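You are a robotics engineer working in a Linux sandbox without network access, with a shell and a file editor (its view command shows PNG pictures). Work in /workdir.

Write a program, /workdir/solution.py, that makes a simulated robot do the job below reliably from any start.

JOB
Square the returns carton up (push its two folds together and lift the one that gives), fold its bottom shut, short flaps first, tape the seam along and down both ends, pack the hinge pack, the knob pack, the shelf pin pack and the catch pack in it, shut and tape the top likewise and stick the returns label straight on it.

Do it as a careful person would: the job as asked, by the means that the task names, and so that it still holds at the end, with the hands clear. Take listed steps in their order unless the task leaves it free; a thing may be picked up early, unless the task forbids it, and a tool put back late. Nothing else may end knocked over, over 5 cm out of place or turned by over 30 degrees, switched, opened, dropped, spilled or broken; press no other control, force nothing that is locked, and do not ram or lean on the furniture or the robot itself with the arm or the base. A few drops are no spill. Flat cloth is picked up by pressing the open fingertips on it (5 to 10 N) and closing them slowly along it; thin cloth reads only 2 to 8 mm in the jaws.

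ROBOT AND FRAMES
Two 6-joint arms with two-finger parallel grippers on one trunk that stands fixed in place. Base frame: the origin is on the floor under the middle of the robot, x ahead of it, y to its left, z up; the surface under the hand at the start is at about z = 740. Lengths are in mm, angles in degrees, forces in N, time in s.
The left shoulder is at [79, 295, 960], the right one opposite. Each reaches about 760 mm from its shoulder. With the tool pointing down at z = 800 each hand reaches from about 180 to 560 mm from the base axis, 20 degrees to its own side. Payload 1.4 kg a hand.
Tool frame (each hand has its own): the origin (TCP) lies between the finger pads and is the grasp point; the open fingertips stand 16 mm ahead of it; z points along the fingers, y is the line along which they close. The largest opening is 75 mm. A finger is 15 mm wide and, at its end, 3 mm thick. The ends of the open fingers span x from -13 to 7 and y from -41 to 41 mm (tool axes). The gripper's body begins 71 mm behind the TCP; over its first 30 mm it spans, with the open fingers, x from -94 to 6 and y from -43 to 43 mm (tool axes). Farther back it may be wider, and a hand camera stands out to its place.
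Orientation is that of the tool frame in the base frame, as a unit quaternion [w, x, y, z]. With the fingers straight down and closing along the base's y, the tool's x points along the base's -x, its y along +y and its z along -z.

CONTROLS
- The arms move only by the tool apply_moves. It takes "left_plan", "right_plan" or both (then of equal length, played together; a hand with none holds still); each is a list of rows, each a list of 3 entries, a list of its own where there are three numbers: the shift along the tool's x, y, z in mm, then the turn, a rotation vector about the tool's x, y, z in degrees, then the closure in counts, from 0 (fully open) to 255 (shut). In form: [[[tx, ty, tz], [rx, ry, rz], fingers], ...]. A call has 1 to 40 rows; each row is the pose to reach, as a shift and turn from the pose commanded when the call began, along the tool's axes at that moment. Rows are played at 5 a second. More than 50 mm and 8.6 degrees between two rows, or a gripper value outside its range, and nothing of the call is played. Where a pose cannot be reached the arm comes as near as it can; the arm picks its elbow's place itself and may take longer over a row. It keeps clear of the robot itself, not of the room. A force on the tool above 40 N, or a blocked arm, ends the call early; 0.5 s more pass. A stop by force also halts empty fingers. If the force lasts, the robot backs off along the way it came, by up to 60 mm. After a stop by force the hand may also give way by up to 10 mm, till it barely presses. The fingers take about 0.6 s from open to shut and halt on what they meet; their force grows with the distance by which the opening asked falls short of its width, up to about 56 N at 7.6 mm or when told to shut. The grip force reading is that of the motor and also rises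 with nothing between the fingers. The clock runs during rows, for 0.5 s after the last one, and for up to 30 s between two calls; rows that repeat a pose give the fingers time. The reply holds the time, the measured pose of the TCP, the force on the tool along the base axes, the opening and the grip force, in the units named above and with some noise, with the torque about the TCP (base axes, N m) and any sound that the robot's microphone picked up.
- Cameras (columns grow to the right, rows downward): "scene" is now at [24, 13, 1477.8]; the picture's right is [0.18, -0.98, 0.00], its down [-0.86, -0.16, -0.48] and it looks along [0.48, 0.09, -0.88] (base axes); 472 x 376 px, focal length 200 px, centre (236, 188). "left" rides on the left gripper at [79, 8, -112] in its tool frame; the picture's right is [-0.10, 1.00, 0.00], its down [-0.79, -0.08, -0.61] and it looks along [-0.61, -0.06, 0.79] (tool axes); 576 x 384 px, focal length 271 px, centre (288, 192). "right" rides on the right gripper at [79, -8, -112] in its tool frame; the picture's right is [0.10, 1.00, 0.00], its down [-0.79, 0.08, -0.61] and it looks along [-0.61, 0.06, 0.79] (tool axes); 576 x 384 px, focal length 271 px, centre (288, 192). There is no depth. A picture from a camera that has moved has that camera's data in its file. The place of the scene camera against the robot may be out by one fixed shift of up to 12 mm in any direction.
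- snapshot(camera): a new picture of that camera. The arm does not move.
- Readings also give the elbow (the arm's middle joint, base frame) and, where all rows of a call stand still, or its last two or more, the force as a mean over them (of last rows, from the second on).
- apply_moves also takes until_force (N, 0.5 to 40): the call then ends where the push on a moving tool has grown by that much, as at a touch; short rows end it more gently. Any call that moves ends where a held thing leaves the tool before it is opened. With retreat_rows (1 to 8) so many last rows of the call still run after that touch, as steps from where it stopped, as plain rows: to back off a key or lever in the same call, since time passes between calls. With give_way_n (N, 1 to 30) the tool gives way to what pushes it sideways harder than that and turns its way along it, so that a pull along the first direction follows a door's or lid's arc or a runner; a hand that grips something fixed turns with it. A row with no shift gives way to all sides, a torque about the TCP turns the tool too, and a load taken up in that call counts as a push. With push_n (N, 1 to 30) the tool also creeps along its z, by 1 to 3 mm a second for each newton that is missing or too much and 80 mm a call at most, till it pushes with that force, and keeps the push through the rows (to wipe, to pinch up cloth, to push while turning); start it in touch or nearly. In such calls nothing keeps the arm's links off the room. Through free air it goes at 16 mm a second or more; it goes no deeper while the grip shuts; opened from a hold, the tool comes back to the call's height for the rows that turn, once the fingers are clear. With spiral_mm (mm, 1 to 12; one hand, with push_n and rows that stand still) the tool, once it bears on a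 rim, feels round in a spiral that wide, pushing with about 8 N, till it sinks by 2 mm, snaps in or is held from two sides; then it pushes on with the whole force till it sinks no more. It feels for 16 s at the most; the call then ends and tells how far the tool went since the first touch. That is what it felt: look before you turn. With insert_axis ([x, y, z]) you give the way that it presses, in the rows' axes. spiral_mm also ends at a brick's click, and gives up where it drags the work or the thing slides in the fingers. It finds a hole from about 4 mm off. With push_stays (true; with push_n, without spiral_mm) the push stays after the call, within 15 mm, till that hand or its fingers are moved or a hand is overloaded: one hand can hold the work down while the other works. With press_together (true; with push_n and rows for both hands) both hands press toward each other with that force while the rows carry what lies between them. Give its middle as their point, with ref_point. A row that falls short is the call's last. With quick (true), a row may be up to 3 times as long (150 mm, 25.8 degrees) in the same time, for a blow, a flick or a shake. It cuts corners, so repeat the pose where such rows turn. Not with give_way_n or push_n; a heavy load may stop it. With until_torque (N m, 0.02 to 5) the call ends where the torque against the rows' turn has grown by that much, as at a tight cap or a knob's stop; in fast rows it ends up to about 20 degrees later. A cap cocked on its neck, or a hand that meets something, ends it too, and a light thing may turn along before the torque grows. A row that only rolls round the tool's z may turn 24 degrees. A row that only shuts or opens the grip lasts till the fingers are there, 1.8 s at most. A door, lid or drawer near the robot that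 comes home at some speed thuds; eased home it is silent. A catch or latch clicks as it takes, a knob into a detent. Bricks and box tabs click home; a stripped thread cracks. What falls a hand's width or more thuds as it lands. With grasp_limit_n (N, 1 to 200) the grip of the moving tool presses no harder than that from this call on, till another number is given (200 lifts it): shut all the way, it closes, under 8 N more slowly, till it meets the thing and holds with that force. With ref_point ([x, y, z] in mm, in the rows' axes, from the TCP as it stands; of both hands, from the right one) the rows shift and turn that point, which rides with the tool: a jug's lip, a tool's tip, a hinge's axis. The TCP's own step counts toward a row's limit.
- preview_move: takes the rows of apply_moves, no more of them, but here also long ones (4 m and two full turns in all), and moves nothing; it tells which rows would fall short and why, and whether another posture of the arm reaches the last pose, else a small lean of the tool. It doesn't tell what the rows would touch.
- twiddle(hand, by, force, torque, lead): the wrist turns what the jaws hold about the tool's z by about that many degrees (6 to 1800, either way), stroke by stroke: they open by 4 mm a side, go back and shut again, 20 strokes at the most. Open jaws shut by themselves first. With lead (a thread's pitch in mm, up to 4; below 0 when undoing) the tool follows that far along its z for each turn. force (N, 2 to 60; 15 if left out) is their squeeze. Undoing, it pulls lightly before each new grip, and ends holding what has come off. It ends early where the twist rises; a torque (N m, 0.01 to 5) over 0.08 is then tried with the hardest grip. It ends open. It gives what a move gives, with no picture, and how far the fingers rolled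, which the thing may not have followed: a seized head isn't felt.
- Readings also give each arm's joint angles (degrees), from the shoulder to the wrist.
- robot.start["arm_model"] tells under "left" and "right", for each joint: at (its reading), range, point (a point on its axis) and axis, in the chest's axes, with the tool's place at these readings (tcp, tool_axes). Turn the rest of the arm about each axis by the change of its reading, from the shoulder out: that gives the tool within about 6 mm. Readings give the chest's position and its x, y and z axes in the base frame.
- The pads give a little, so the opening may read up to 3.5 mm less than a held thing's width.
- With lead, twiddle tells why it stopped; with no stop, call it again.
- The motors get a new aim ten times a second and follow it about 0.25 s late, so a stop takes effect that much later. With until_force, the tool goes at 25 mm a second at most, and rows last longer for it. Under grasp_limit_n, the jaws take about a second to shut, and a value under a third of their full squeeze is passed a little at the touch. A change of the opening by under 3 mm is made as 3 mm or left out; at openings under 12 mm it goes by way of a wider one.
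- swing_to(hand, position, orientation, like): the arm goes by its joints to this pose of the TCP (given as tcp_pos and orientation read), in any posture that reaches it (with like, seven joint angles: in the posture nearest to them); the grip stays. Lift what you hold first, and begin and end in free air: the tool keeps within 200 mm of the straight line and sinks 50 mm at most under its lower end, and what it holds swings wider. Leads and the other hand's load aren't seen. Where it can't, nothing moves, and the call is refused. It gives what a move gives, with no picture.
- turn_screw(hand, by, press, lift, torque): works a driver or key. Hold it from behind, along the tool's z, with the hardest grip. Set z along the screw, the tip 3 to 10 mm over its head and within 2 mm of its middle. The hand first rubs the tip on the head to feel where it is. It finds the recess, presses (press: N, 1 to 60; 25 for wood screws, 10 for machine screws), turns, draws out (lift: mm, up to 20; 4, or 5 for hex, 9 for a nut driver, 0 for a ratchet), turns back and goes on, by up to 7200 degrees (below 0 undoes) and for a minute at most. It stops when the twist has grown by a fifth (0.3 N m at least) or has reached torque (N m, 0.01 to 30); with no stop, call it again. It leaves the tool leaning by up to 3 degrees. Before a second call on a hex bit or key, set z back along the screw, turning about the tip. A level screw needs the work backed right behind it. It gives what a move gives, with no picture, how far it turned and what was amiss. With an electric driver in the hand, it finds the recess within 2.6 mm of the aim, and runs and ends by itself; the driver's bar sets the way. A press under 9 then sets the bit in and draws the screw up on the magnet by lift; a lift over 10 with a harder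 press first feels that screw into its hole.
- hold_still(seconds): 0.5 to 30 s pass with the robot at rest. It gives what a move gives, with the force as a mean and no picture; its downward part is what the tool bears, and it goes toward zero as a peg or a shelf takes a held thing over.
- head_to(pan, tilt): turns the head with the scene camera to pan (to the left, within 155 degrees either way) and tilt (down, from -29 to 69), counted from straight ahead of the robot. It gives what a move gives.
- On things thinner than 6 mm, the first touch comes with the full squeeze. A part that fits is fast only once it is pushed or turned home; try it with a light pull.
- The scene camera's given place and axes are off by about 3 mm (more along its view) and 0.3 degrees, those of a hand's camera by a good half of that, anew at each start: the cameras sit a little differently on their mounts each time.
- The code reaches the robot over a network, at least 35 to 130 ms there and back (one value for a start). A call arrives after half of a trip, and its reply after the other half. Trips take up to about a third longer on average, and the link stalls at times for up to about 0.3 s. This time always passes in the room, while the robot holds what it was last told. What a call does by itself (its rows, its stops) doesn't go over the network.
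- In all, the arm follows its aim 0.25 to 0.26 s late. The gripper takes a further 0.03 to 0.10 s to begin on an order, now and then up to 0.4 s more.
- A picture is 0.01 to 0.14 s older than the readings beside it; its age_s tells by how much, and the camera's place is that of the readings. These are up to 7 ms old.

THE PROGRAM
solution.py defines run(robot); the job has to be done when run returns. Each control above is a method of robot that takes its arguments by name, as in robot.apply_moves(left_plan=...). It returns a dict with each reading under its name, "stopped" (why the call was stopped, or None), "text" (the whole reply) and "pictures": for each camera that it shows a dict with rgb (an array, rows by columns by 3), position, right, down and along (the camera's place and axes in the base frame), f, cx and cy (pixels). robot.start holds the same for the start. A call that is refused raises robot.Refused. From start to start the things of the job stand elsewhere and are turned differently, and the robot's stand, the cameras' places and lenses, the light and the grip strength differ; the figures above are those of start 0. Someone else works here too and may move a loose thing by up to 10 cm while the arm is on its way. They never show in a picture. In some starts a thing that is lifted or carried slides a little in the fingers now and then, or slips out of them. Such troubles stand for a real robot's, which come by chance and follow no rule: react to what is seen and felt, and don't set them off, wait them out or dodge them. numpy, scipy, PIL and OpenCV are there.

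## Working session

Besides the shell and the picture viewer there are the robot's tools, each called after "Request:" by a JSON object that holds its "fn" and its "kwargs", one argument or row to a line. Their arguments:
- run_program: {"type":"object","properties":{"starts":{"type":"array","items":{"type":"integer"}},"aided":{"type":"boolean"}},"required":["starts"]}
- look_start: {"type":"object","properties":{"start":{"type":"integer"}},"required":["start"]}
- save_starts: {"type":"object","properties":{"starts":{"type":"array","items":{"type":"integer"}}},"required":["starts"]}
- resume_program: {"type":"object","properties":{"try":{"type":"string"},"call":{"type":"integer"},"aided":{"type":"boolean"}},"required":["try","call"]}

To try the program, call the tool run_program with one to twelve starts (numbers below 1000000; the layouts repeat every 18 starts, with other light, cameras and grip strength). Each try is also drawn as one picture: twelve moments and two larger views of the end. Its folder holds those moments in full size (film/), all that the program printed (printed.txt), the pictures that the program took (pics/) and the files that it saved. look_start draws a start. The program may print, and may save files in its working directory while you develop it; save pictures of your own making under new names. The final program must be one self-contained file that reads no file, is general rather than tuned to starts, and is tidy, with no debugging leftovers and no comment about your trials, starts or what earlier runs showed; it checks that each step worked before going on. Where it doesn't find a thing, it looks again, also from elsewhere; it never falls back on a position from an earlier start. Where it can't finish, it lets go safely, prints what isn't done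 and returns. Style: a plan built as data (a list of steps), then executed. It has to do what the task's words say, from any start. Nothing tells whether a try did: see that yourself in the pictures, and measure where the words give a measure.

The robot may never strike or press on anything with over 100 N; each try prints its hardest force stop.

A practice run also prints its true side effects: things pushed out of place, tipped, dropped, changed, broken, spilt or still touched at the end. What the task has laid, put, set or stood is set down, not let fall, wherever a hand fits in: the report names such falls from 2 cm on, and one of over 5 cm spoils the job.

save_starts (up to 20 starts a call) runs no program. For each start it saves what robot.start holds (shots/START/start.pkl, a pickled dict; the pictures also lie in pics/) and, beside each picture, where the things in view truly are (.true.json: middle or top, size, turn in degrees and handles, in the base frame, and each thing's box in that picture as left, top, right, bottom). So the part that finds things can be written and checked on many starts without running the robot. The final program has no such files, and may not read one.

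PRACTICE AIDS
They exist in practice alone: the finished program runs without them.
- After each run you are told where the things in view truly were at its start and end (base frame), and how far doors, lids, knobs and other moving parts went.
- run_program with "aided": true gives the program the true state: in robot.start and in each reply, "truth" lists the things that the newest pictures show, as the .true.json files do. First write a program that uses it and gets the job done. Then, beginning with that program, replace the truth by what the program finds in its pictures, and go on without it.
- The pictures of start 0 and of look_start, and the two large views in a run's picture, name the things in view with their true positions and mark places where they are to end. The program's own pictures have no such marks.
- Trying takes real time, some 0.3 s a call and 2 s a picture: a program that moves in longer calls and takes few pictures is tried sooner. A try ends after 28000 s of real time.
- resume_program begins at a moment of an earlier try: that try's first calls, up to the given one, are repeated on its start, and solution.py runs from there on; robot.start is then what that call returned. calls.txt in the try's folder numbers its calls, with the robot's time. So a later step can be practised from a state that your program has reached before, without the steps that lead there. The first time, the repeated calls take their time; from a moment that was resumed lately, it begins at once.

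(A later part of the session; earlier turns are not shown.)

Request:
{"fn": "run_program", "kwargs": {
  "starts": [0,1,2,3,4,5,6,7,8,9,10,16],
  "aided": true
}}

```text
start 0: the program ran to its end; ended at 74 s after 35 calls; force stops 0; side effects: none; picture: runs/082_start0/film.png
truly, at the start (base frame, mm): returns carton middle [394.0, -98.0, 742.0], turned -74.0 degrees; hinge pack middle [396.0, 376.0, 760.0], turned -41.0 degrees; returns carton inside top [349.0, -111.0, 823.0], turned -74.0 degrees; knob pack middle [369.0, 116.0, 759.0], turned -6.0 degrees; shelf pin pack middle [284.0, 226.0, 755.0], turned -34.0 degrees; catch pack middle [513.0, 266.0, 757.0], turned 178.0 degrees; returns label middle [460.0, 149.0, 815.0], turned -90.0 degrees; label feeder middle [486.0, 149.0, 777.0], turned -90.0 degrees; returns carton left bottom flap middle [300.0, -93.0, 748.0], turned to 0.0 degrees (shut 90.0, open 0.0); returns carton front bottom flap middle [304.0, -123.0, 742.0], turned to 0.0 degrees (shut 90.0, open 0.0); returns carton left wall middle [386.0, -69.0, 748.0], turned to 2.0 degrees (shut 90.0, open 0.0); returns carton left top flap middle [472.0, -44.0, 748.0], turned to 0.0 degrees (shut 90.0, open 0.0); returns carton back bottom flap middle [348.0, -277.0, 751.0], turned to 0.0 degrees (shut 90.0, open 0.0); returns carton front top flap middle [484.0, -72.0, 742.0], turned to 0.0 degrees (shut 90.0, open 0.0); returns carton back wall middle [438.0, -251.0, 751.0], turned to 178.0 degrees (shut 90.0, open 0.0); returns carton back top flap middle [528.0, -226.0, 751.0], turned to 0.0 degrees (shut 90.0, open 0.0)
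truly, at the end (base frame, mm): returns carton middle [394.0, -98.0, 742.0], turned -74.0 degrees; returns carton inside top [349.0, -111.0, 823.0], turned -74.0 degrees
truly, parts that move: returns carton left bottom flap turns from 90 (shut) to 0 (open) degrees: 0 at the start, 0 to 0 on the way, 0 at the end; returns carton front bottom flap turns from 90 (shut) to 0 (open) degrees: 0 at the start, 0 to 0 on the way, 0 at the end; returns carton left wall turns from 90 (shut) to 0 (open) degrees: 2 at the start, 2 to 2 on the way, 2 at the end; returns carton left top flap turns from 90 (shut) to 0 (open) degrees: 0 at the start, 0 to 0 on the way, 0 at the end; returns carton back bottom flap turns from 90 (shut) to 0 (open) degrees: 0 at the start, 0 to 0 on the way, 0 at the end; returns carton front top flap turns from 90 (shut) to 0 (open) degrees: 0 at the start, 0 to 0 on the way, 0 at the end; returns carton back wall turns from 90 (shut) to 0 (open) degrees: 178 at the start, 178 to 178 on the way, 178 at the end; returns carton back top flap turns from 90 (shut) to 0 (open) degrees: 0 at the start, 0 to 0 on the way, 0 at the end

start 1: the program ran to its end; ended at 74 s after 35 calls; force stops 0; side effects: none; picture: runs/082_start1/film.png
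truly, at the start (base frame, mm): returns carton middle [297.0, -224.0, 742.0], turned -53.0 degrees; hinge pack middle [470.0, 201.0, 760.0], turned -104.0 degrees; returns carton inside top [259.0, -252.0, 823.0], turned -53.0 degrees; knob pack middle [254.0, 265.0, 759.0], turned -139.0 degrees; shelf pin pack middle [241.0, 73.0, 755.0], turned -28.0 degrees; catch pack middle [359.0, 131.0, 757.0], turned 85.0 degrees; returns label middle [464.0, 65.0, 815.0], turned -94.0 degrees; returns carton left top flap middle [351.0, -146.0, 748.0], turned to 0.0 degrees (shut 90.0, open 0.0); returns carton left wall middle [279.0, -200.0, 748.0], turned to 2.0 degrees (shut 90.0, open 0.0); returns carton front top flap middle [372.0, -168.0, 742.0], turned to 0.0 degrees (shut 90.0, open 0.0); returns carton left bottom flap middle [207.0, -254.0, 748.0], turned to 0.0 degrees (shut 90.0, open 0.0); returns carton front bottom flap middle [222.0, -280.0, 742.0], turned to 0.0 degrees (shut 90.0, open 0.0); label feeder middle [490.0, 63.0, 777.0], turned -94.0 degrees; returns carton back wall middle [392.0, -353.0, 751.0], turned to 178.0 degrees (shut 90.0, open 0.0); returns carton back top flap middle [468.0, -296.0, 751.0], turned to 0.0 degrees (shut 90.0, open 0.0); returns carton back bottom flap middle [317.0, -409.0, 751.0], turned to 0.0 degrees (shut 90.0, open 0.0)
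truly, at the end (base frame, mm): shelf pin pack middle [241.0, 73.0, 755.0], turned -28.0 degrees; returns label middle [464.0, 65.0, 815.0], turned -94.0 degrees
truly, parts that move: returns carton left top flap turns from 90 (shut) to 0 (open) degrees: 0 at the start, 0 to 0 on the way, 0 at the end; returns carton left wall turns from 90 (shut) to 0 (open) degrees: 2 at the start, 2 to 2 on the way, 2 at the end; returns carton front top flap turns from 90 (shut) to 0 (open) degrees: 0 at the start, 0 to 0 on the way, 0 at the end; returns carton left bottom flap turns from 90 (shut) to 0 (open) degrees: 0 at the start, 0 to 0 on the way, 0 at the end; returns carton front bottom flap turns from 90 (shut) to 0 (open) degrees: 0 at the start, 0 to 0 on the way, 0 at the end; returns carton back wall turns from 90 (shut) to 0 (open) degrees: 178 at the start, 178 to 178 on the way, 178 at the end; returns carton back top flap turns from 90 (shut) to 0 (open) degrees: 0 at the start, 0 to 0 on the way, 0 at the end; returns carton back bottom flap turns from 90 (shut) to 0 (open) degrees: 0 at the start, 0 to 0 on the way, 0 at the end

start 2: the program ran to its end; ended at 73 s after 35 calls; force stops 0; side effects: none; picture: runs/082_start2/film.png
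truly, at the start (base frame, mm): returns carton middle [317.0, -121.0, 742.0], turned -78.0 degrees; hinge pack middle [292.0, 101.0, 760.0], turned 43.0 degrees; returns carton inside top [271.0, -131.0, 823.0], turned -78.0 degrees; knob pack middle [449.0, 262.0, 759.0], turned 63.0 degrees; shelf pin pack middle [414.0, 52.0, 755.0], turned 5.0 degrees; catch pack middle [286.0, 283.0, 757.0], turned -163.0 degrees; returns label middle [544.0, 117.0, 815.0], turned -101.0 degrees; returns carton left wall middle [311.0, -92.0, 748.0], turned to 2.0 degrees (shut 90.0, open 0.0); returns carton left bottom flap middle [223.0, -111.0, 748.0], turned to 0.0 degrees (shut 90.0, open 0.0); returns carton left top flap middle [399.0, -73.0, 748.0], turned to 0.0 degrees (shut 90.0, open 0.0); returns carton front bottom flap middle [226.0, -141.0, 742.0], turned to 0.0 degrees (shut 90.0, open 0.0); returns carton front top flap middle [409.0, -102.0, 742.0], turned to 0.0 degrees (shut 90.0, open 0.0); returns carton back wall middle [351.0, -278.0, 751.0], turned to 178.0 degrees (shut 90.0, open 0.0); returns carton back bottom flap middle [259.0, -298.0, 751.0], turned to 0.0 degrees (shut 90.0, open 0.0); returns carton back top flap middle [443.0, -258.0, 751.0], turned to 0.0 degrees (shut 90.0, open 0.0); label feeder middle [570.0, 112.0, 777.0], turned -101.0 degrees
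truly, at the end (base frame, mm): returns carton middle [317.0, -121.0, 742.0], turned -78.0 degrees; hinge pack middle [292.0, 101.0, 760.0], turned 43.0 degrees; returns carton inside top [271.0, -131.0, 823.0], turned -78.0 degrees; shelf pin pack middle [414.0, 52.0, 755.0], turned 5.0 degrees
truly, parts that move: returns carton left wall turns from 90 (shut) to 0 (open) degrees: 2 at the start, 2 to 2 on the way, 2 at the end; returns carton left bottom flap turns from 90 (shut) to 0 (open) degrees: 0 at the start, 0 to 0 on the way, 0 at the end; returns carton left top flap turns from 90 (shut) to 0 (open) degrees: 0 at the start, 0 to 0 on the way, 0 at the end; returns carton front bottom flap turns from 90 (shut) to 0 (open) degrees: 0 at the start, 0 to 0 on the way, 0 at the end; returns carton front top flap turns from 90 (shut) to 0 (open) degrees: 0 at the start, 0 to 0 on the way, 0 at the end; returns carton back wall turns from 90 (shut) to 0 (open) degrees: 178 at the start, 178 to 178 on the way, 178 at the end; returns carton back bottom flap turns from 90 (shut) to 0 (open) degrees: 0 at the start, 0 to 0 on the way, 0 at the end; returns carton back top flap turns from 90 (shut) to 0 (open) degrees: 0 at the start, 0 to 0 on the way, 0 at the end

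start 3: the program ran to its end; ended at 74 s after 35 calls; force stops 0; side effects: none; picture: runs/082_start3/film.png
truly, at the start (base frame, mm): returns carton middle [341.0, -226.0, 742.0], turned -96.0 degrees; hinge pack middle [286.0, -1.0, 760.0], turned -114.0 degrees; returns carton inside top [294.0, -221.0, 823.0], turned -96.0 degrees; knob pack middle [285.0, 108.0, 759.0], turned -19.0 degrees; shelf pin pack middle [421.0, -38.0, 755.0], turned 47.0 degrees; catch pack middle [370.0, 232.0, 757.0], turned 30.0 degrees; returns label middle [526.0, 141.0, 815.0], turned -126.0 degrees; returns carton left wall middle [344.0, -196.0, 748.0], turned to 2.0 degrees (shut 90.0, open 0.0); returns carton left bottom flap middle [255.0, -187.0, 748.0], turned to 0.0 degrees (shut 90.0, open 0.0); returns carton front bottom flap middle [248.0, -217.0, 742.0], turned to 0.0 degrees (shut 90.0, open 0.0); returns carton left top flap middle [434.0, -205.0, 748.0], turned to 0.0 degrees (shut 90.0, open 0.0); returns carton front top flap middle [434.0, -236.0, 742.0], turned to 0.0 degrees (shut 90.0, open 0.0); returns carton back wall middle [325.0, -385.0, 751.0], turned to 178.0 degrees (shut 90.0, open 0.0); returns carton back bottom flap middle [232.0, -376.0, 751.0], turned to 0.0 degrees (shut 90.0, open 0.0); returns carton back top flap middle [418.0, -395.0, 751.0], turned to 0.0 degrees (shut 90.0, open 0.0); label feeder middle [547.0, 126.0, 777.0], turned -126.0 degrees
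truly, at the end (base frame, mm): hinge pack middle [286.0, -1.0, 760.0], turned -114.0 degrees; returns carton inside top [294.0, -221.0, 823.0], turned -96.0 degrees; shelf pin pack middle [421.0, -38.0, 755.0], turned 47.0 degrees
truly, parts that move: returns carton left wall turns from 90 (shut) to 0 (open) degrees: 2 at the start, 2 to 2 on the way, 2 at the end; returns carton left bottom flap turns from 90 (shut) to 0 (open) degrees: 0 at the start, 0 to 0 on the way, 0 at the end; returns carton front bottom flap turns from 90 (shut) to 0 (open) degrees: 0 at the start, 0 to 0 on the way, 0 at the end; returns carton left top flap turns from 90 (shut) to 0 (open) degrees: 0 at the start, 0 to 0 on the way, 0 at the end; returns carton front top flap turns from 90 (shut) to 0 (open) degrees: 0 at the start, 0 to 0 on the way, 0 at the end; returns carton back wall turns from 90 (shut) to 0 (open) degrees: 178 at the start, 178 to 178 on the way, 178 at the end; returns carton back bottom flap turns from 90 (shut) to 0 (open) degrees: 0 at the start, 0 to 0 on the way, 0 at the end; returns carton back top flap turns from 90 (shut) to 0 (open) degrees: 0 at the start, 0 to 0 on the way, 0 at the end

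start 4: the program ran to its end; ended at 73 s after 35 calls; force stops 0; side effects: none; picture: runs/082_start4/film.png
truly, at the start (base frame, mm): hinge pack middle [397.0, 83.0, 760.0], turned 61.0 degrees; returns carton inside top [478.0, -107.0, 823.0], turned -93.0 degrees; knob pack middle [472.0, 331.0, 759.0], turned -10.0 degrees; shelf pin pack middle [349.0, 289.0, 755.0], turned 90.0 degrees; catch pack middle [453.0, 193.0, 757.0], turned -103.0 degrees; returns label middle [582.0, 180.0, 815.0], turned -66.0 degrees; returns carton left bottom flap middle [437.0, -74.0, 748.0], turned to 0.0 degrees (shut 90.0, open 0.0); returns carton front bottom flap middle [432.0, -104.0, 742.0], turned to 0.0 degrees (shut 90.0, open 0.0); returns carton back bottom flap middle [423.0, -264.0, 751.0], turned to 0.0 degrees (shut 90.0, open 0.0); returns carton left wall middle [527.0, -79.0, 748.0], turned to 2.0 degrees (shut 90.0, open 0.0); label feeder middle [606.0, 191.0, 777.0], turned -66.0 degrees; returns carton back wall middle [517.0, -269.0, 751.0], turned to 178.0 degrees (shut 90.0, open 0.0); returns carton left top flap middle [617.0, -84.0, 748.0], turned to 0.0 degrees (shut 90.0, open 0.0)
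truly, at the end (base frame, mm): returns carton middle [526.0, -109.0, 742.0], turned -93.0 degrees; hinge pack middle [397.0, 83.0, 760.0], turned 61.0 degrees; returns carton inside top [478.0, -107.0, 823.0], turned -93.0 degrees
truly, parts that move: returns carton left bottom flap turns from 90 (shut) to 0 (open) degrees: 0 at the start, 0 to 0 on the way, 0 at the end; returns carton front bottom flap turns from 90 (shut) to 0 (open) degrees: 0 at the start, 0 to 0 on the way, 0 at the end; returns carton back bottom flap turns from 90 (shut) to 0 (open) degrees: 0 at the start, 0 to 0 on the way, 0 at the end; returns carton left wall turns from 90 (shut) to 0 (open) degrees: 2 at the start, 2 to 2 on the way, 2 at the end; returns carton back wall turns from 90 (shut) to 0 (open) degrees: 178 at the start, 178 to 178 on the way, 178 at the end; returns carton left top flap turns from 90 (shut) to 0 (open) degrees: 0 at the start, 0 to 0 on the way, 0 at the end; returns carton front top flap turns from 90 (shut) to 0 (open) degrees: 0 at the start, 0 to 0 on the way, 0 at the end; returns carton back top flap turns from 90 (shut) to 0 (open) degrees: 0 at the start, 0 to 0 on the way, 0 at the end

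start 5: the program ran to its end; ended at 76 s after 35 calls; force stops 0; side effects: none; picture: runs/082_start5/film.png
truly, at the start (base frame, mm): returns carton middle [393.0, -97.0, 742.0], turned -90.0 degrees; hinge pack middle [292.0, 218.0, 760.0], turned 31.0 degrees; returns carton inside top [346.0, -97.0, 823.0], turned -90.0 degrees; knob pack middle [344.0, 339.0, 759.0], turned 170.0 degrees; shelf pin pack middle [500.0, 291.0, 755.0], turned 85.0 degrees; catch pack middle [422.0, 123.0, 757.0], turned 173.0 degrees; returns label middle [558.0, 144.0, 815.0], turned -94.0 degrees; returns carton left bottom flap middle [304.0, -67.0, 748.0], turned to 0.0 degrees (shut 90.0, open 0.0); returns carton front bottom flap middle [300.0, -97.0, 742.0], turned to 0.0 degrees (shut 90.0, open 0.0); returns carton left wall middle [394.0, -67.0, 748.0], turned to 2.0 degrees (shut 90.0, open 0.0); returns carton back bottom flap middle [299.0, -257.0, 751.0], turned to 0.0 degrees (shut 90.0, open 0.0); returns carton back wall middle [393.0, -257.0, 751.0], turned to 178.0 degrees (shut 90.0, open 0.0); returns carton left top flap middle [483.0, -67.0, 748.0], turned to 0.0 degrees (shut 90.0, open 0.0); returns carton front top flap middle [487.0, -97.0, 742.0], turned to 0.0 degrees (shut 90.0, open 0.0); returns carton back top flap middle [487.0, -257.0, 751.0], turned to 0.0 degrees (shut 90.0, open 0.0); label feeder middle [583.0, 142.0, 777.0], turned -94.0 degrees
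truly, at the end (base frame, mm): returns carton middle [393.0, -97.0, 742.0], turned -90.0 degrees; returns carton inside top [346.0, -97.0, 823.0], turned -90.0 degrees
truly, parts that move: returns carton left bottom flap turns from 90 (shut) to 0 (open) degrees: 0 at the start, 0 to 0 on the way, 0 at the end; returns carton front bottom flap turns from 90 (shut) to 0 (open) degrees: 0 at the start, 0 to 0 on the way, 0 at the end; returns carton left wall turns from 90 (shut) to 0 (open) degrees: 2 at the start, 2 to 2 on the way, 2 at the end; returns carton back bottom flap turns from 90 (shut) to 0 (open) degrees: 0 at the start, 0 to 0 on the way, 0 at the end; returns carton back wall turns from 90 (shut) to 0 (open) degrees: 178 at the start, 178 to 178 on the way, 178 at the end; returns carton left top flap turns from 90 (shut) to 0 (open) degrees: 0 at the start, 0 to 0 on the way, 0 at the end; returns carton front top flap turns from 90 (shut) to 0 (open) degrees: 0 at the start, 0 to 0 on the way, 0 at the end; returns carton back top flap turns from 90 (shut) to 0 (open) degrees: 0 at the start, 0 to 0 on the way, 0 at the end

start 6: the program ran to its end; ended at 75 s after 35 calls; force stops 0; side effects: none; picture: runs/082_start6/film.png
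truly, at the start (base frame, mm): returns carton middle [480.0, -120.0, 742.0], turned -90.0 degrees; hinge pack middle [350.0, 113.0, 760.0], turned 22.0 degrees; returns carton inside top [433.0, -120.0, 823.0], turned -90.0 degrees; knob pack middle [336.0, 259.0, 759.0], turned -128.0 degrees; shelf pin pack middle [513.0, 59.0, 755.0], turned 170.0 degrees; catch pack middle [483.0, 151.0, 757.0], turned -178.0 degrees; returns label middle [610.0, 120.0, 815.0], turned -90.0 degrees; returns carton front bottom flap middle [386.0, -120.0, 742.0], turned to 0.0 degrees (shut 90.0, open 0.0); returns carton left bottom flap middle [390.0, -90.0, 748.0], turned to 0.0 degrees (shut 90.0, open 0.0); returns carton back bottom flap middle [386.0, -280.0, 751.0], turned to 0.0 degrees (shut 90.0, open 0.0); returns carton left wall middle [480.0, -90.0, 748.0], turned to 2.0 degrees (shut 90.0, open 0.0); returns carton back wall middle [480.0, -280.0, 751.0], turned to 178.0 degrees (shut 90.0, open 0.0); returns carton left top flap middle [570.0, -90.0, 748.0], turned to 0.0 degrees (shut 90.0, open 0.0); returns carton front top flap middle [574.0, -120.0, 742.0], turned to 0.0 degrees (shut 90.0, open 0.0); returns carton back top flap middle [574.0, -280.0, 751.0], turned to 0.0 degrees (shut 90.0, open 0.0); label feeder middle [636.0, 120.0, 777.0], turned -90.0 degrees
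truly, at the end (base frame, mm): returns carton middle [480.0, -120.0, 742.0], turned -90.0 degrees; hinge pack middle [350.0, 113.0, 760.0], turned 22.0 degrees; returns carton inside top [433.0, -120.0, 823.0], turned -90.0 degrees; shelf pin pack middle [513.0, 59.0, 755.0], turned 170.0 degrees
truly, parts that move: returns carton front bottom flap turns from 90 (shut) to 0 (open) degrees: 0 at the start, 0 to 0 on the way, 0 at the end; returns carton left bottom flap turns from 90 (shut) to 0 (open) degrees: 0 at the start, 0 to 0 on the way, 0 at the end; returns carton back bottom flap turns from 90 (shut) to 0 (open) degrees: 0 at the start, 0 to 0 on the way, 0 at the end; returns carton left wall turns from 90 (shut) to 0 (open) degrees: 2 at the start, 2 to 2 on the way, 2 at the end; returns carton back wall turns from 90 (shut) to 0 (open) degrees: 178 at the start, 178 to 178 on the way, 178 at the end; returns carton left top flap turns from 90 (shut) to 0 (open) degrees: 0 at the start, 0 to 0 on the way, 0 at the end; returns carton front top flap turns from 90 (shut) to 0 (open) degrees: 0 at the start, 0 to 0 on the way, 0 at the end; returns carton back top flap turns from 90 (shut) to 0 (open) degrees: 0 at the start, 0 to 0 on the way, 0 at the end

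start 7: the program ran to its end; ended at 72 s after 35 calls; force stops 0; side effects: none; picture: runs/082_start7/film.png
truly, at the start (base frame, mm): returns carton middle [357.0, -193.0, 742.0], turned -95.0 degrees; hinge pack middle [256.0, 36.0, 760.0], turned 85.0 degrees; returns carton inside top [310.0, -189.0, 823.0], turned -95.0 degrees; knob pack middle [262.0, 186.0, 759.0], turned -84.0 degrees; shelf pin pack middle [434.0, 249.0, 755.0], turned 84.0 degrees; catch pack middle [383.0, 123.0, 757.0], turned -157.0 degrees; returns label middle [527.0, 82.0, 815.0], turned -116.0 degrees; returns carton left wall middle [359.0, -163.0, 748.0], turned to 2.0 degrees (shut 90.0, open 0.0); returns carton left bottom flap middle [269.0, -155.0, 748.0], turned to 0.0 degrees (shut 90.0, open 0.0); returns carton front bottom flap middle [263.0, -185.0, 742.0], turned to 0.0 degrees (shut 90.0, open 0.0); returns carton left top flap middle [449.0, -170.0, 748.0], turned to 0.0 degrees (shut 90.0, open 0.0); returns carton front top flap middle [450.0, -200.0, 742.0], turned to 0.0 degrees (shut 90.0, open 0.0); returns carton back wall middle [344.0, -352.0, 751.0], turned to 178.0 degrees (shut 90.0, open 0.0); returns carton back bottom flap middle [250.0, -344.0, 751.0], turned to 0.0 degrees (shut 90.0, open 0.0); returns carton back top flap middle [437.0, -360.0, 751.0], turned to 0.0 degrees (shut 90.0, open 0.0); label feeder middle [551.0, 70.0, 777.0], turned -116.0 degrees
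truly, at the end (base frame, mm): returns carton middle [357.0, -193.0, 742.0], turned -95.0 degrees; hinge pack middle [256.0, 36.0, 760.0], turned 85.0 degrees; returns carton inside top [310.0, -189.0, 823.0], turned -95.0 degrees; returns label middle [527.0, 82.0, 815.0], turned -116.0 degrees
truly, parts that move: returns carton left wall turns from 90 (shut) to 0 (open) degrees: 2 at the start, 2 to 2 on the way, 2 at the end; returns carton left bottom flap turns from 90 (shut) to 0 (open) degrees: 0 at the start, 0 to 0 on the way, 0 at the end; returns carton front bottom flap turns from 90 (shut) to 0 (open) degrees: 0 at the start, 0 to 0 on the way, 0 at the end; returns carton left top flap turns from 90 (shut) to 0 (open) degrees: 0 at the start, 0 to 0 on the way, 0 at the end; returns carton front top flap turns from 90 (shut) to 0 (open) degrees: 0 at the start, 0 to 0 on the way, 0 at the end; returns carton back wall turns from 90 (shut) to 0 (open) degrees: 178 at the start, 178 to 178 on the way, 178 at the end; returns carton back bottom flap turns from 90 (shut) to 0 (open) degrees: 0 at the start, 0 to 0 on the way, 0 at the end; returns carton back top flap turns from 90 (shut) to 0 (open) degrees: 0 at the start, 0 to 0 on the way, 0 at the end

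start 8: the program ran to its end; ended at 73 s after 35 calls; force stops 0; side effects: none; picture: runs/082_start8/film.png
truly, at the start (base frame, mm): hinge pack middle [352.0, 154.0, 760.0], turned -86.0 degrees; returns carton inside top [453.0, -15.0, 823.0], turned -104.0 degrees; knob pack middle [311.0, 334.0, 759.0], turned 44.0 degrees; shelf pin pack middle [476.0, 231.0, 755.0], turned -55.0 degrees; catch pack middle [451.0, 329.0, 757.0], turned -164.0 degrees; returns label middle [612.0, 173.0, 815.0], turned -81.0 degrees; returns carton back bottom flap middle [370.0, -159.0, 751.0], turned to 0.0 degrees (shut 90.0, open 0.0); returns carton front bottom flap middle [408.0, -4.0, 742.0], turned to 0.0 degrees (shut 90.0, open 0.0); returns carton left bottom flap middle [419.0, 24.0, 748.0], turned to 0.0 degrees (shut 90.0, open 0.0); returns carton back wall middle [461.0, -182.0, 751.0], turned to 178.0 degrees (shut 90.0, open 0.0); returns carton left wall middle [506.0, 3.0, 748.0], turned to 2.0 degrees (shut 90.0, open 0.0); returns carton back top flap middle [552.0, -204.0, 751.0], turned to 0.0 degrees (shut 90.0, open 0.0); returns carton front top flap middle [590.0, -49.0, 742.0], turned to 0.0 degrees (shut 90.0, open 0.0); returns carton left top flap middle [593.0, -19.0, 748.0], turned to 0.0 degrees (shut 90.0, open 0.0); label feeder middle [638.0, 177.0, 777.0], turned -81.0 degrees; red tape gun middle [482.0, -421.0, 769.0], turned 19.0 degrees
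truly, at the end (base frame, mm): returns carton middle [499.0, -26.0, 742.0], turned -104.0 degrees; returns carton inside top [453.0, -15.0, 823.0], turned -104.0 degrees
truly, parts that move: returns carton back bottom flap turns from 90 (shut) to 0 (open) degrees: 0 at the start, 0 to 0 on the way, 0 at the end; returns carton front bottom flap turns from 90 (shut) to 0 (open) degrees: 0 at the start, 0 to 0 on the way, 0 at the end; returns carton left bottom flap turns from 90 (shut) to 0 (open) degrees: 0 at the start, 0 to 0 on the way, 0 at the end; returns carton back wall turns from 90 (shut) to 0 (open) degrees: 178 at the start, 178 to 178 on the way, 178 at the end; returns carton left wall turns from 90 (shut) to 0 (open) degrees: 2 at the start, 2 to 2 on the way, 2 at the end; returns carton back top flap turns from 90 (shut) to 0 (open) degrees: 0 at the start, 0 to 0 on the way, 0 at the end; returns carton front top flap turns from 90 (shut) to 0 (open) degrees: 0 at the start, 0 to 0 on the way, 0 at the end; returns carton left top flap turns from 90 (shut) to 0 (open) degrees: 0 at the start, 0 to 0 on the way, 0 at the end

start 9: the program ran to its end; ended at 73 s after 35 calls; force stops 0; side effects: none; picture: runs/082_start9/film.png
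truly, at the start (base frame, mm): returns carton middle [368.0, -105.0, 742.0], turned -84.0 degrees; hinge pack middle [299.0, 176.0, 760.0], turned 33.0 degrees; returns carton inside top [321.0, -110.0, 823.0], turned -84.0 degrees; knob pack middle [405.0, 278.0, 759.0], turned -152.0 degrees; shelf pin pack middle [564.0, -10.0, 755.0], turned -14.0 degrees; catch pack middle [417.0, 178.0, 757.0], turned 150.0 degrees; returns label middle [510.0, 120.0, 815.0], turned -90.0 degrees; returns carton left bottom flap middle [275.0, -85.0, 748.0], turned to 0.0 degrees (shut 90.0, open 0.0); returns carton front bottom flap middle [275.0, -115.0, 742.0], turned to 0.0 degrees (shut 90.0, open 0.0); returns carton left wall middle [365.0, -76.0, 748.0], turned to 2.0 degrees (shut 90.0, open 0.0); returns carton back bottom flap middle [291.0, -274.0, 751.0], turned to 0.0 degrees (shut 90.0, open 0.0); returns carton left top flap middle [454.0, -66.0, 748.0], turned to 0.0 degrees (shut 90.0, open 0.0); label feeder middle [536.0, 120.0, 777.0], turned -90.0 degrees; returns carton front top flap middle [461.0, -96.0, 742.0], turned to 0.0 degrees (shut 90.0, open 0.0); returns carton back wall middle [385.0, -264.0, 751.0], turned to 178.0 degrees (shut 90.0, open 0.0); returns carton back top flap middle [478.0, -255.0, 751.0], turned to 0.0 degrees (shut 90.0, open 0.0)
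truly, at the end (base frame, mm): returns carton middle [368.0, -105.0, 742.0], turned -84.0 degrees; returns carton inside top [321.0, -110.0, 823.0], turned -84.0 degrees; shelf pin pack middle [564.0, -10.0, 755.0], turned -14.0 degrees; returns label middle [510.0, 120.0, 815.0], turned -90.0 degrees
truly, parts that move: returns carton left bottom flap turns from 90 (shut) to 0 (open) degrees: 0 at the start, 0 to 0 on the way, 0 at the end; returns carton front bottom flap turns from 90 (shut) to 0 (open) degrees: 0 at the start, 0 to 0 on the way, 0 at the end; returns carton left wall turns from 90 (shut) to 0 (open) degrees: 2 at the start, 2 to 2 on the way, 2 at the end; returns carton back bottom flap turns from 90 (shut) to 0 (open) degrees: 0 at the start, 0 to 0 on the way, 0 at the end; returns carton left top flap turns from 90 (shut) to 0 (open) degrees: 0 at the start, 0 to 0 on the way, 0 at the end; returns carton front top flap turns from 90 (shut) to 0 (open) degrees: 0 at the start, 0 to 0 on the way, 0 at the end; returns carton back wall turns from 90 (shut) to 0 (open) degrees: 178 at the start, 178 to 178 on the way, 178 at the end; returns carton back top flap turns from 90 (shut) to 0 (open) degrees: 0 at the start, 0 to 0 on the way, 0 at the end

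start 10: the program ran to its end; ended at 74 s after 35 calls; force stops 0; side effects: none; picture: runs/082_start10/film.png
truly, at the start (base frame, mm): returns carton middle [330.0, -20.0, 742.0], turned -90.0 degrees; hinge pack middle [223.0, 143.0, 760.0], turned -3.0 degrees; returns carton inside top [283.0, -20.0, 823.0], turned -90.0 degrees; knob pack middle [196.0, 262.0, 759.0], turned 83.0 degrees; shelf pin pack middle [373.0, 201.0, 755.0], turned -99.0 degrees; catch pack middle [342.0, 317.0, 757.0], turned 166.0 degrees; returns label middle [460.0, 220.0, 815.0], turned -90.0 degrees; returns carton left bottom flap middle [240.0, 10.0, 748.0], turned to 0.0 degrees (shut 90.0, open 0.0); returns carton front bottom flap middle [236.0, -20.0, 742.0], turned to 0.0 degrees (shut 90.0, open 0.0); returns carton left wall middle [330.0, 10.0, 748.0], turned to 2.0 degrees (shut 90.0, open 0.0); label feeder middle [486.0, 220.0, 777.0], turned -90.0 degrees; returns carton left top flap middle [420.0, 10.0, 748.0], turned to 0.0 degrees (shut 90.0, open 0.0); returns carton back bottom flap middle [236.0, -180.0, 751.0], turned to 0.0 degrees (shut 90.0, open 0.0); returns carton front top flap middle [424.0, -20.0, 742.0], turned to 0.0 degrees (shut 90.0, open 0.0); returns carton back wall middle [330.0, -180.0, 751.0], turned to 178.0 degrees (shut 90.0, open 0.0); returns carton back top flap middle [424.0, -180.0, 751.0], turned to 0.0 degrees (shut 90.0, open 0.0)
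truly, at the end (base frame, mm): 
truly, parts that move: returns carton left bottom flap turns from 90 (shut) to 0 (open) degrees: 0 at the start, 0 to 0 on the way, 0 at the end; returns carton front bottom flap turns from 90 (shut) to 0 (open) degrees: 0 at the start, 0 to 0 on the way, 0 at the end; returns carton left wall turns from 90 (shut) to 0 (open) degrees: 2 at the start, 2 to 2 on the way, 2 at the end; returns carton left top flap turns from 90 (shut) to 0 (open) degrees: 0 at the start, 0 to 0 on the way, 0 at the end; returns carton back bottom flap turns from 90 (shut) to 0 (open) degrees: 0 at the start, 0 to 0 on the way, 0 at the end; returns carton front top flap turns from 90 (shut) to 0 (open) degrees: 0 at the start, 0 to 0 on the way, 0 at the end; returns carton back wall turns from 90 (shut) to 0 (open) degrees: 178 at the start, 178 to 178 on the way, 178 at the end; returns carton back top flap turns from 90 (shut) to 0 (open) degrees: 0 at the start, 0 to 0 on the way, 0 at the end

start 16: the program ran to its end; ended at 74 s after 35 calls; force stops 0; side effects: none; picture: runs/082_start16/film.png
truly, at the start (base frame, mm): returns carton middle [315.0, -151.0, 742.0], turned -85.0 degrees; hinge pack middle [273.0, 34.0, 760.0], turned -104.0 degrees; returns carton inside top [268.0, -155.0, 823.0], turned -85.0 degrees; knob pack middle [232.0, 146.0, 759.0], turned 123.0 degrees; shelf pin pack middle [317.0, 260.0, 755.0], turned 162.0 degrees; catch pack middle [385.0, 91.0, 757.0], turned -91.0 degrees; returns label middle [479.0, 83.0, 815.0], turned -97.0 degrees; returns carton back wall middle [329.0, -310.0, 751.0], turned to 178.0 degrees (shut 90.0, open 0.0); returns carton left wall middle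 [313.0, -121.0, 748.0], turned to 2.0 degrees (shut 90.0, open 0.0); label feeder middle [505.0, 79.0, 777.0], turned -97.0 degrees; returns carton back top flap middle [422.0, -302.0, 751.0], turned to 0.0 degrees (shut 90.0, open 0.0); returns carton front top flap middle [409.0, -143.0, 742.0], turned to 0.0 degrees (shut 90.0, open 0.0); returns carton left top flap middle [403.0, -113.0, 748.0], turned to 0.0 degrees (shut 90.0, open 0.0); returns carton back bottom flap middle [235.0, -318.0, 751.0], turned to 0.0 degrees (shut 90.0, open 0.0); returns carton front bottom flap middle [222.0, -159.0, 742.0], turned to 0.0 degrees (shut 90.0, open 0.0); returns carton left bottom flap middle [223.0, -128.0, 748.0], turned to 0.0 degrees (shut 90.0, open 0.0)
truly, at the end (base frame, mm): returns carton middle [315.0, -151.0, 742.0], turned -85.0 degrees; hinge pack middle [273.0, 34.0, 760.0], turned -104.0 degrees; returns carton inside top [268.0, -155.0, 823.0], turned -85.0 degrees; catch pack middle [385.0, 91.0, 757.0], turned -91.0 degrees; returns label middle [479.0, 83.0, 815.0], turned -97.0 degrees
truly, parts that move: returns carton back wall turns from 90 (shut) to 0 (open) degrees: 178 at the start, 178 to 178 on the way, 178 at the end; returns carton left wall turns from 90 (shut) to 0 (open) degrees: 2 at the start, 2 to 2 on the way, 2 at the end; returns carton back top flap turns from 90 (shut) to 0 (open) degrees: 0 at the start, 0 to 0 on the way, 0 at the end; returns carton front top flap turns from 90 (shut) to 0 (open) degrees: 0 at the start, 0 to 0 on the way, 0 at the end; returns carton left top flap turns from 90 (shut) to 0 (open) degrees: 0 at the start, 0 to 0 on the way, 0 at the end; returns carton back bottom flap turns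 from 90 (shut) to 0 (open) degrees: 0 at the start, 0 to 0 on the way, 0 at the end; returns carton front bottom flap turns from 90 (shut) to 0 (open) degrees: 0 at the start, 0 to 0 on the way, 0 at the end; returns carton left bottom flap turns from 90 (shut) to 0 (open) degrees: 0 at the start, 0 to 0 on the way, 0 at the end
```

```bash
cd /workdir; for d in runs/082*; do echo $d $(stat -c %y $d/log.txt | cut -c12-19) $(cat $d/log.txt | cut -c1-150); done
```

```text
runs/082_start0 12:27:19 == done at call 34, clock 71, real 86
runs/082_start1 12:27:48 == done at call 34, clock 71, real 87
runs/082_start10 12:28:19 == done at call 34, clock 71, real 81
runs/082_start16 12:27:27 == done at call 34, clock 71, real 92
runs/082_start2 12:28:20 == done at call 34, clock 70, real 79
runs/082_start3 12:27:22 == done at call 34, clock 71, real 89
runs/082_start4 12:27:15 == done at call 34, clock 70, real 86
runs/082_start5 12:28:15 == done at call 34, clock 72, real 83
runs/082_start6 12:27:51 == done at call 34, clock 72, real 85
runs/082_start7 12:28:18 == done at call 34, clock 69, real 79
runs/082_start8 12:27:45 == done at call 34, clock 70, real 86
runs/082_start9 12:27:51 == done at call 34, clock 70, real 86
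```

Request:
{"fn": "run_program", "kwargs": {
  "starts": [11,12,13,14,15,17],
  "aided": true
}}

```text
start 11: the program ran to its end; ended at 74 s after 35 calls; force stops 0; side effects: none; picture: runs/083_start11/film.png
truly, at the start (base frame, mm): returns carton middle [361.0, -55.0, 742.0], turned -93.0 degrees; hinge pack middle [291.0, 230.0, 760.0], turned -175.0 degrees; returns carton inside top [314.0, -52.0, 823.0], turned -93.0 degrees; knob pack middle [292.0, 341.0, 759.0], turned -166.0 degrees; shelf pin pack middle [344.0, 143.0, 755.0], turned -167.0 degrees; catch pack middle [419.0, 300.0, 757.0], turned 14.0 degrees; returns label middle [549.0, 181.0, 815.0], turned -72.0 degrees; returns carton left bottom flap middle [273.0, -20.0, 748.0], turned to 0.0 degrees (shut 90.0, open 0.0); returns carton front bottom flap middle [267.0, -50.0, 742.0], turned to 0.0 degrees (shut 90.0, open 0.0); returns carton left wall middle [362.0, -25.0, 748.0], turned to 2.0 degrees (shut 90.0, open 0.0); returns carton back bottom flap middle [258.0, -209.0, 751.0], turned to 0.0 degrees (shut 90.0, open 0.0); returns carton left top flap middle [452.0, -30.0, 748.0], turned to 0.0 degrees (shut 90.0, open 0.0); label feeder middle [574.0, 189.0, 777.0], turned -72.0 degrees; returns carton front top flap middle [454.0, -60.0, 742.0], turned to 0.0 degrees (shut 90.0, open 0.0); returns carton back wall middle [352.0, -215.0, 751.0], turned to 178.0 degrees (shut 90.0, open 0.0); returns carton back top flap middle [445.0, -220.0, 751.0], turned to 0.0 degrees (shut 90.0, open 0.0)
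truly, at the end (base frame, mm): returns carton middle [361.0, -55.0, 742.0], turned -93.0 degrees
truly, parts that move: returns carton left bottom flap turns from 90 (shut) to 0 (open) degrees: 0 at the start, 0 to 0 on the way, 0 at the end; returns carton front bottom flap turns from 90 (shut) to 0 (open) degrees: 0 at the start, 0 to 0 on the way, 0 at the end; returns carton left wall turns from 90 (shut) to 0 (open) degrees: 2 at the start, 2 to 2 on the way, 2 at the end; returns carton back bottom flap turns from 90 (shut) to 0 (open) degrees: 0 at the start, 0 to 0 on the way, 0 at the end; returns carton left top flap turns from 90 (shut) to 0 (open) degrees: 0 at the start, 0 to 0 on the way, 0 at the end; returns carton front top flap turns from 90 (shut) to 0 (open) degrees: 0 at the start, 0 to 0 on the way, 0 at the end; returns carton back wall turns from 90 (shut) to 0 (open) degrees: 178 at the start, 178 to 178 on the way, 178 at the end; returns carton back top flap turns from 90 (shut) to 0 (open) degrees: 0 at the start, 0 to 0 on the way, 0 at the end

start 12: the program ran to its end; ended at 76 s after 35 calls; force stops 0; side effects: none; picture: runs/083_start12/film.png
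truly, at the start (base frame, mm): returns carton middle [418.0, -41.0, 742.0], turned -81.0 degrees; hinge pack middle [383.0, 351.0, 760.0], turned -163.0 degrees; returns carton inside top [371.0, -48.0, 823.0], turned -81.0 degrees; knob pack middle [267.0, 240.0, 759.0], turned -113.0 degrees; shelf pin pack middle [353.0, 136.0, 755.0], turned 154.0 degrees; catch pack middle [382.0, 228.0, 757.0], turned 12.0 degrees; returns label middle [532.0, 263.0, 815.0], turned -113.0 degrees; returns carton left bottom flap middle [324.0, -24.0, 748.0], turned to 0.0 degrees (shut 90.0, open 0.0); returns carton front bottom flap middle [325.0, -55.0, 742.0], turned to 0.0 degrees (shut 90.0, open 0.0); returns carton left wall middle [413.0, -11.0, 748.0], turned to 2.0 degrees (shut 90.0, open 0.0); returns carton back bottom flap middle [349.0, -213.0, 751.0], turned to 0.0 degrees (shut 90.0, open 0.0); returns carton back wall middle [442.0, -199.0, 751.0], turned to 178.0 degrees (shut 90.0, open 0.0); returns carton left top flap middle [502.0, 3.0, 748.0], turned to 0.0 degrees (shut 90.0, open 0.0); label feeder middle [556.0, 253.0, 777.0], turned -113.0 degrees; returns carton front top flap middle [510.0, -26.0, 742.0], turned to 0.0 degrees (shut 90.0, open 0.0); returns carton back top flap middle [535.0, -184.0, 751.0], turned to 0.0 degrees (shut 90.0, open 0.0)
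truly, at the end (base frame, mm): returns carton middle [418.0, -41.0, 742.0], turned -81.0 degrees
truly, parts that move: returns carton left bottom flap turns from 90 (shut) to 0 (open) degrees: 0 at the start, 0 to 0 on the way, 0 at the end; returns carton front bottom flap turns from 90 (shut) to 0 (open) degrees: 0 at the start, 0 to 0 on the way, 0 at the end; returns carton left wall turns from 90 (shut) to 0 (open) degrees: 2 at the start, 2 to 2 on the way, 2 at the end; returns carton back bottom flap turns from 90 (shut) to 0 (open) degrees: 0 at the start, 0 to 0 on the way, 0 at the end; returns carton back wall turns from 90 (shut) to 0 (open) degrees: 178 at the start, 178 to 178 on the way, 178 at the end; returns carton left top flap turns from 90 (shut) to 0 (open) degrees: 0 at the start, 0 to 0 on the way, 0 at the end; returns carton front top flap turns from 90 (shut) to 0 (open) degrees: 0 at the start, 0 to 0 on the way, 0 at the end; returns carton back top flap turns from 90 (shut) to 0 (open) degrees: 0 at the start, 0 to 0 on the way, 0 at the end

start 13: the program ran to its end; ended at 75 s after 35 calls; force stops 0; side effects: none; picture: runs/083_start13/film.png
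truly, at the start (base frame, mm): returns carton middle [327.0, -31.0, 742.0], turned -2.0 degrees; hinge pack middle [272.0, 242.0, 760.0], turned -152.0 degrees; returns carton inside top [325.0, -78.0, 823.0], turned -2.0 degrees; knob pack middle [445.0, 404.0, 759.0], turned -2.0 degrees; shelf pin pack middle [399.0, 165.0, 755.0], turned -36.0 degrees; catch pack middle [264.0, 356.0, 757.0], turned 121.0 degrees; returns label middle [530.0, 177.0, 815.0], turned -79.0 degrees; returns carton left wall middle [297.0, -30.0, 748.0], turned to 2.0 degrees (shut 90.0, open 0.0); returns carton left bottom flap middle [294.0, -120.0, 748.0], turned to 0.0 degrees (shut 90.0, open 0.0); returns carton left top flap middle [299.0, 60.0, 748.0], turned to 0.0 degrees (shut 90.0, open 0.0); returns carton front bottom flap middle [324.0, -125.0, 742.0], turned to 0.0 degrees (shut 90.0, open 0.0); returns carton front top flap middle [330.0, 63.0, 742.0], turned to 0.0 degrees (shut 90.0, open 0.0); returns carton back wall middle [486.0, -36.0, 751.0], turned to 178.0 degrees (shut 90.0, open 0.0); returns carton back bottom flap middle [483.0, -130.0, 751.0], turned to 0.0 degrees (shut 90.0, open 0.0); returns carton back top flap middle [489.0, 58.0, 751.0], turned to 0.0 degrees (shut 90.0, open 0.0); label feeder middle [555.0, 182.0, 777.0], turned -79.0 degrees
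truly, at the end (base frame, mm): returns carton middle [327.0, -31.0, 742.0], turned -2.0 degrees
truly, parts that move: returns carton left wall turns from 90 (shut) to 0 (open) degrees: 2 at the start, 2 to 2 on the way, 2 at the end; returns carton left bottom flap turns from 90 (shut) to 0 (open) degrees: 0 at the start, 0 to 0 on the way, 0 at the end; returns carton left top flap turns from 90 (shut) to 0 (open) degrees: 0 at the start, 0 to 0 on the way, 0 at the end; returns carton front bottom flap turns from 90 (shut) to 0 (open) degrees: 0 at the start, 0 to 0 on the way, 0 at the end; returns carton front top flap turns from 90 (shut) to 0 (open) degrees: 0 at the start, 0 to 0 on the way, 0 at the end; returns carton back wall turns from 90 (shut) to 0 (open) degrees: 178 at the start, 178 to 178 on the way, 178 at the end; returns carton back bottom flap turns from 90 (shut) to 0 (open) degrees: 0 at the start, 0 to 0 on the way, 0 at the end; returns carton back top flap turns from 90 (shut) to 0 (open) degrees: 0 at the start, 0 to 0 on the way, 0 at the end

start 14: the program ran to its end; ended at 74 s after 35 calls; force stops 0; side effects: none; picture: runs/083_start14/film.png
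truly, at the start (base frame, mm): returns carton middle [373.0, -15.0, 742.0], turned -86.0 degrees; hinge pack middle [339.0, 206.0, 760.0], turned -103.0 degrees; returns carton inside top [326.0, -18.0, 823.0], turned -86.0 degrees; knob pack middle [315.0, 393.0, 759.0], turned 15.0 degrees; shelf pin pack middle [447.0, 179.0, 755.0], turned -89.0 degrees; catch pack middle [496.0, 285.0, 757.0], turned -33.0 degrees; returns label middle [565.0, 155.0, 815.0], turned -82.0 degrees; returns carton left bottom flap middle [281.0, 9.0, 748.0], turned to 0.0 degrees (shut 90.0, open 0.0); returns carton front bottom flap middle [279.0, -21.0, 742.0], turned to 0.0 degrees (shut 90.0, open 0.0); returns carton left wall middle [371.0, 15.0, 748.0], turned to 2.0 degrees (shut 90.0, open 0.0); returns carton back bottom flap middle [290.0, -181.0, 751.0], turned to 0.0 degrees (shut 90.0, open 0.0); returns carton back wall middle [384.0, -175.0, 751.0], turned to 178.0 degrees (shut 90.0, open 0.0); returns carton left top flap middle [461.0, 21.0, 748.0], turned to 0.0 degrees (shut 90.0, open 0.0); returns carton front top flap middle [467.0, -9.0, 742.0], turned to 0.0 degrees (shut 90.0, open 0.0); returns carton back top flap middle [477.0, -168.0, 751.0], turned to 0.0 degrees (shut 90.0, open 0.0); label feeder middle [591.0, 159.0, 777.0], turned -82.0 degrees
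truly, at the end (base frame, mm): 
truly, parts that move: returns carton left bottom flap turns from 90 (shut) to 0 (open) degrees: 0 at the start, 0 to 0 on the way, 0 at the end; returns carton front bottom flap turns from 90 (shut) to 0 (open) degrees: 0 at the start, 0 to 0 on the way, 0 at the end; returns carton left wall turns from 90 (shut) to 0 (open) degrees: 2 at the start, 2 to 2 on the way, 2 at the end; returns carton back bottom flap turns from 90 (shut) to 0 (open) degrees: 0 at the start, 0 to 0 on the way, 0 at the end; returns carton back wall turns from 90 (shut) to 0 (open) degrees: 178 at the start, 178 to 178 on the way, 178 at the end; returns carton left top flap turns from 90 (shut) to 0 (open) degrees: 0 at the start, 0 to 0 on the way, 0 at the end; returns carton front top flap turns from 90 (shut) to 0 (open) degrees: 0 at the start, 0 to 0 on the way, 0 at the end; returns carton back top flap turns from 90 (shut) to 0 (open) degrees: 0 at the start, 0 to 0 on the way, 0 at the end

start 15: the program ran to its end; ended at 75 s after 35 calls; force stops 0; side effects: none; picture: runs/083_start15/film.png
truly, at the start (base frame, mm): returns carton middle [496.0, -129.0, 742.0], turned -101.0 degrees; hinge pack middle [296.0, 250.0, 760.0], turned -82.0 degrees; returns carton inside top [449.0, -120.0, 823.0], turned -101.0 degrees; knob pack middle [375.0, 69.0, 759.0], turned 63.0 degrees; shelf pin pack middle [488.0, 250.0, 755.0], turned -133.0 degrees; catch pack middle [470.0, 131.0, 757.0], turned -22.0 degrees; returns label middle [623.0, 95.0, 815.0], turned -93.0 degrees; returns carton front bottom flap middle [404.0, -111.0, 742.0], turned to 0.0 degrees (shut 90.0, open 0.0); returns carton left bottom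 flap middle [413.0, -82.0, 748.0], turned to 0.0 degrees (shut 90.0, open 0.0); returns carton back bottom flap middle [372.0, -267.0, 751.0], turned to 0.0 degrees (shut 90.0, open 0.0); returns carton left wall middle [502.0, -100.0, 748.0], turned to 2.0 degrees (shut 90.0, open 0.0); returns carton back wall middle [464.0, -286.0, 751.0], turned to 178.0 degrees (shut 90.0, open 0.0); returns carton left top flap middle [590.0, -118.0, 748.0], turned to 0.0 degrees (shut 90.0, open 0.0); label feeder middle [649.0, 94.0, 777.0], turned -93.0 degrees; returns carton front top flap middle [588.0, -148.0, 742.0], turned to 0.0 degrees (shut 90.0, open 0.0); returns carton back top flap middle [556.0, -305.0, 751.0], turned to 0.0 degrees (shut 90.0, open 0.0)
truly, at the end (base frame, mm): returns carton middle [496.0, -129.0, 742.0], turned -101.0 degrees; returns carton inside top [449.0, -120.0, 823.0], turned -101.0 degrees; knob pack middle [375.0, 69.0, 759.0], turned 63.0 degrees; catch pack middle [470.0, 131.0, 757.0], turned -22.0 degrees
truly, parts that move: returns carton front bottom flap turns from 90 (shut) to 0 (open) degrees: 0 at the start, 0 to 0 on the way, 0 at the end; returns carton left bottom flap turns from 90 (shut) to 0 (open) degrees: 0 at the start, 0 to 0 on the way, 0 at the end; returns carton back bottom flap turns from 90 (shut) to 0 (open) degrees: 0 at the start, 0 to 0 on the way, 0 at the end; returns carton left wall turns from 90 (shut) to 0 (open) degrees: 2 at the start, 2 to 2 on the way, 2 at the end; returns carton back wall turns from 90 (shut) to 0 (open) degrees: 178 at the start, 178 to 178 on the way, 178 at the end; returns carton left top flap turns from 90 (shut) to 0 (open) degrees: 0 at the start, 0 to 0 on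 the way, 0 at the end; returns carton front top flap turns from 90 (shut) to 0 (open) degrees: 0 at the start, 0 to 0 on the way, 0 at the end; returns carton back top flap turns from 90 (shut) to 0 (open) degrees: 0 at the start, 0 to 0 on the way, 0 at the end

start 17: the program ran to its end; ended at 73 s after 35 calls; force stops 0; side effects: none; picture: runs/083_start17/film.png
truly, at the start (base frame, mm): returns carton middle [382.0, -141.0, 742.0], turned -71.0 degrees; hinge pack middle [343.0, 158.0, 760.0], turned -8.0 degrees; returns carton inside top [338.0, -157.0, 823.0], turned -71.0 degrees; knob pack middle [276.0, 292.0, 759.0], turned 48.0 degrees; shelf pin pack middle [328.0, 34.0, 755.0], turned -152.0 degrees; catch pack middle [548.0, 212.0, 757.0], turned -28.0 degrees; returns label middle [488.0, 95.0, 815.0], turned -88.0 degrees; returns carton left bottom flap middle [287.0, -142.0, 748.0], turned to 0.0 degrees (shut 90.0, open 0.0); returns carton front bottom flap middle [293.0, -172.0, 742.0], turned to 0.0 degrees (shut 90.0, open 0.0); returns carton left wall middle [372.0, -113.0, 748.0], turned to 2.0 degrees (shut 90.0, open 0.0); returns carton left top flap middle [457.0, -83.0, 748.0], turned to 0.0 degrees (shut 90.0, open 0.0); label feeder middle [514.0, 96.0, 777.0], turned -88.0 degrees; returns carton front top flap middle [471.0, -110.0, 742.0], turned to 0.0 degrees (shut 90.0, open 0.0); returns carton back bottom flap middle [346.0, -323.0, 751.0], turned to 0.0 degrees (shut 90.0, open 0.0); returns carton back wall middle [434.0, -292.0, 751.0], turned to 178.0 degrees (shut 90.0, open 0.0); returns carton back top flap middle [523.0, -261.0, 751.0], turned to 0.0 degrees (shut 90.0, open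 0.0)
truly, at the end (base frame, mm): returns carton middle [382.0, -141.0, 742.0], turned -71.0 degrees; returns carton inside top [338.0, -157.0, 823.0], turned -71.0 degrees; shelf pin pack middle [328.0, 34.0, 755.0], turned -152.0 degrees; returns label middle [488.0, 95.0, 815.0], turned -88.0 degrees
truly, parts that move: returns carton left bottom flap turns from 90 (shut) to 0 (open) degrees: 0 at the start, 0 to 0 on the way, 0 at the end; returns carton front bottom flap turns from 90 (shut) to 0 (open) degrees: 0 at the start, 0 to 0 on the way, 0 at the end; returns carton left wall turns from 90 (shut) to 0 (open) degrees: 2 at the start, 2 to 2 on the way, 2 at the end; returns carton left top flap turns from 90 (shut) to 0 (open) degrees: 0 at the start, 0 to 0 on the way, 0 at the end; returns carton front top flap turns from 90 (shut) to 0 (open) degrees: 0 at the start, 0 to 0 on the way, 0 at the end; returns carton back bottom flap turns from 90 (shut) to 0 (open) degrees: 0 at the start, 0 to 0 on the way, 0 at the end; returns carton back wall turns from 90 (shut) to 0 (open) degrees: 178 at the start, 178 to 178 on the way, 178 at the end; returns carton back top flap turns from 90 (shut) to 0 (open) degrees: 0 at the start, 0 to 0 on the way, 0 at the end
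```

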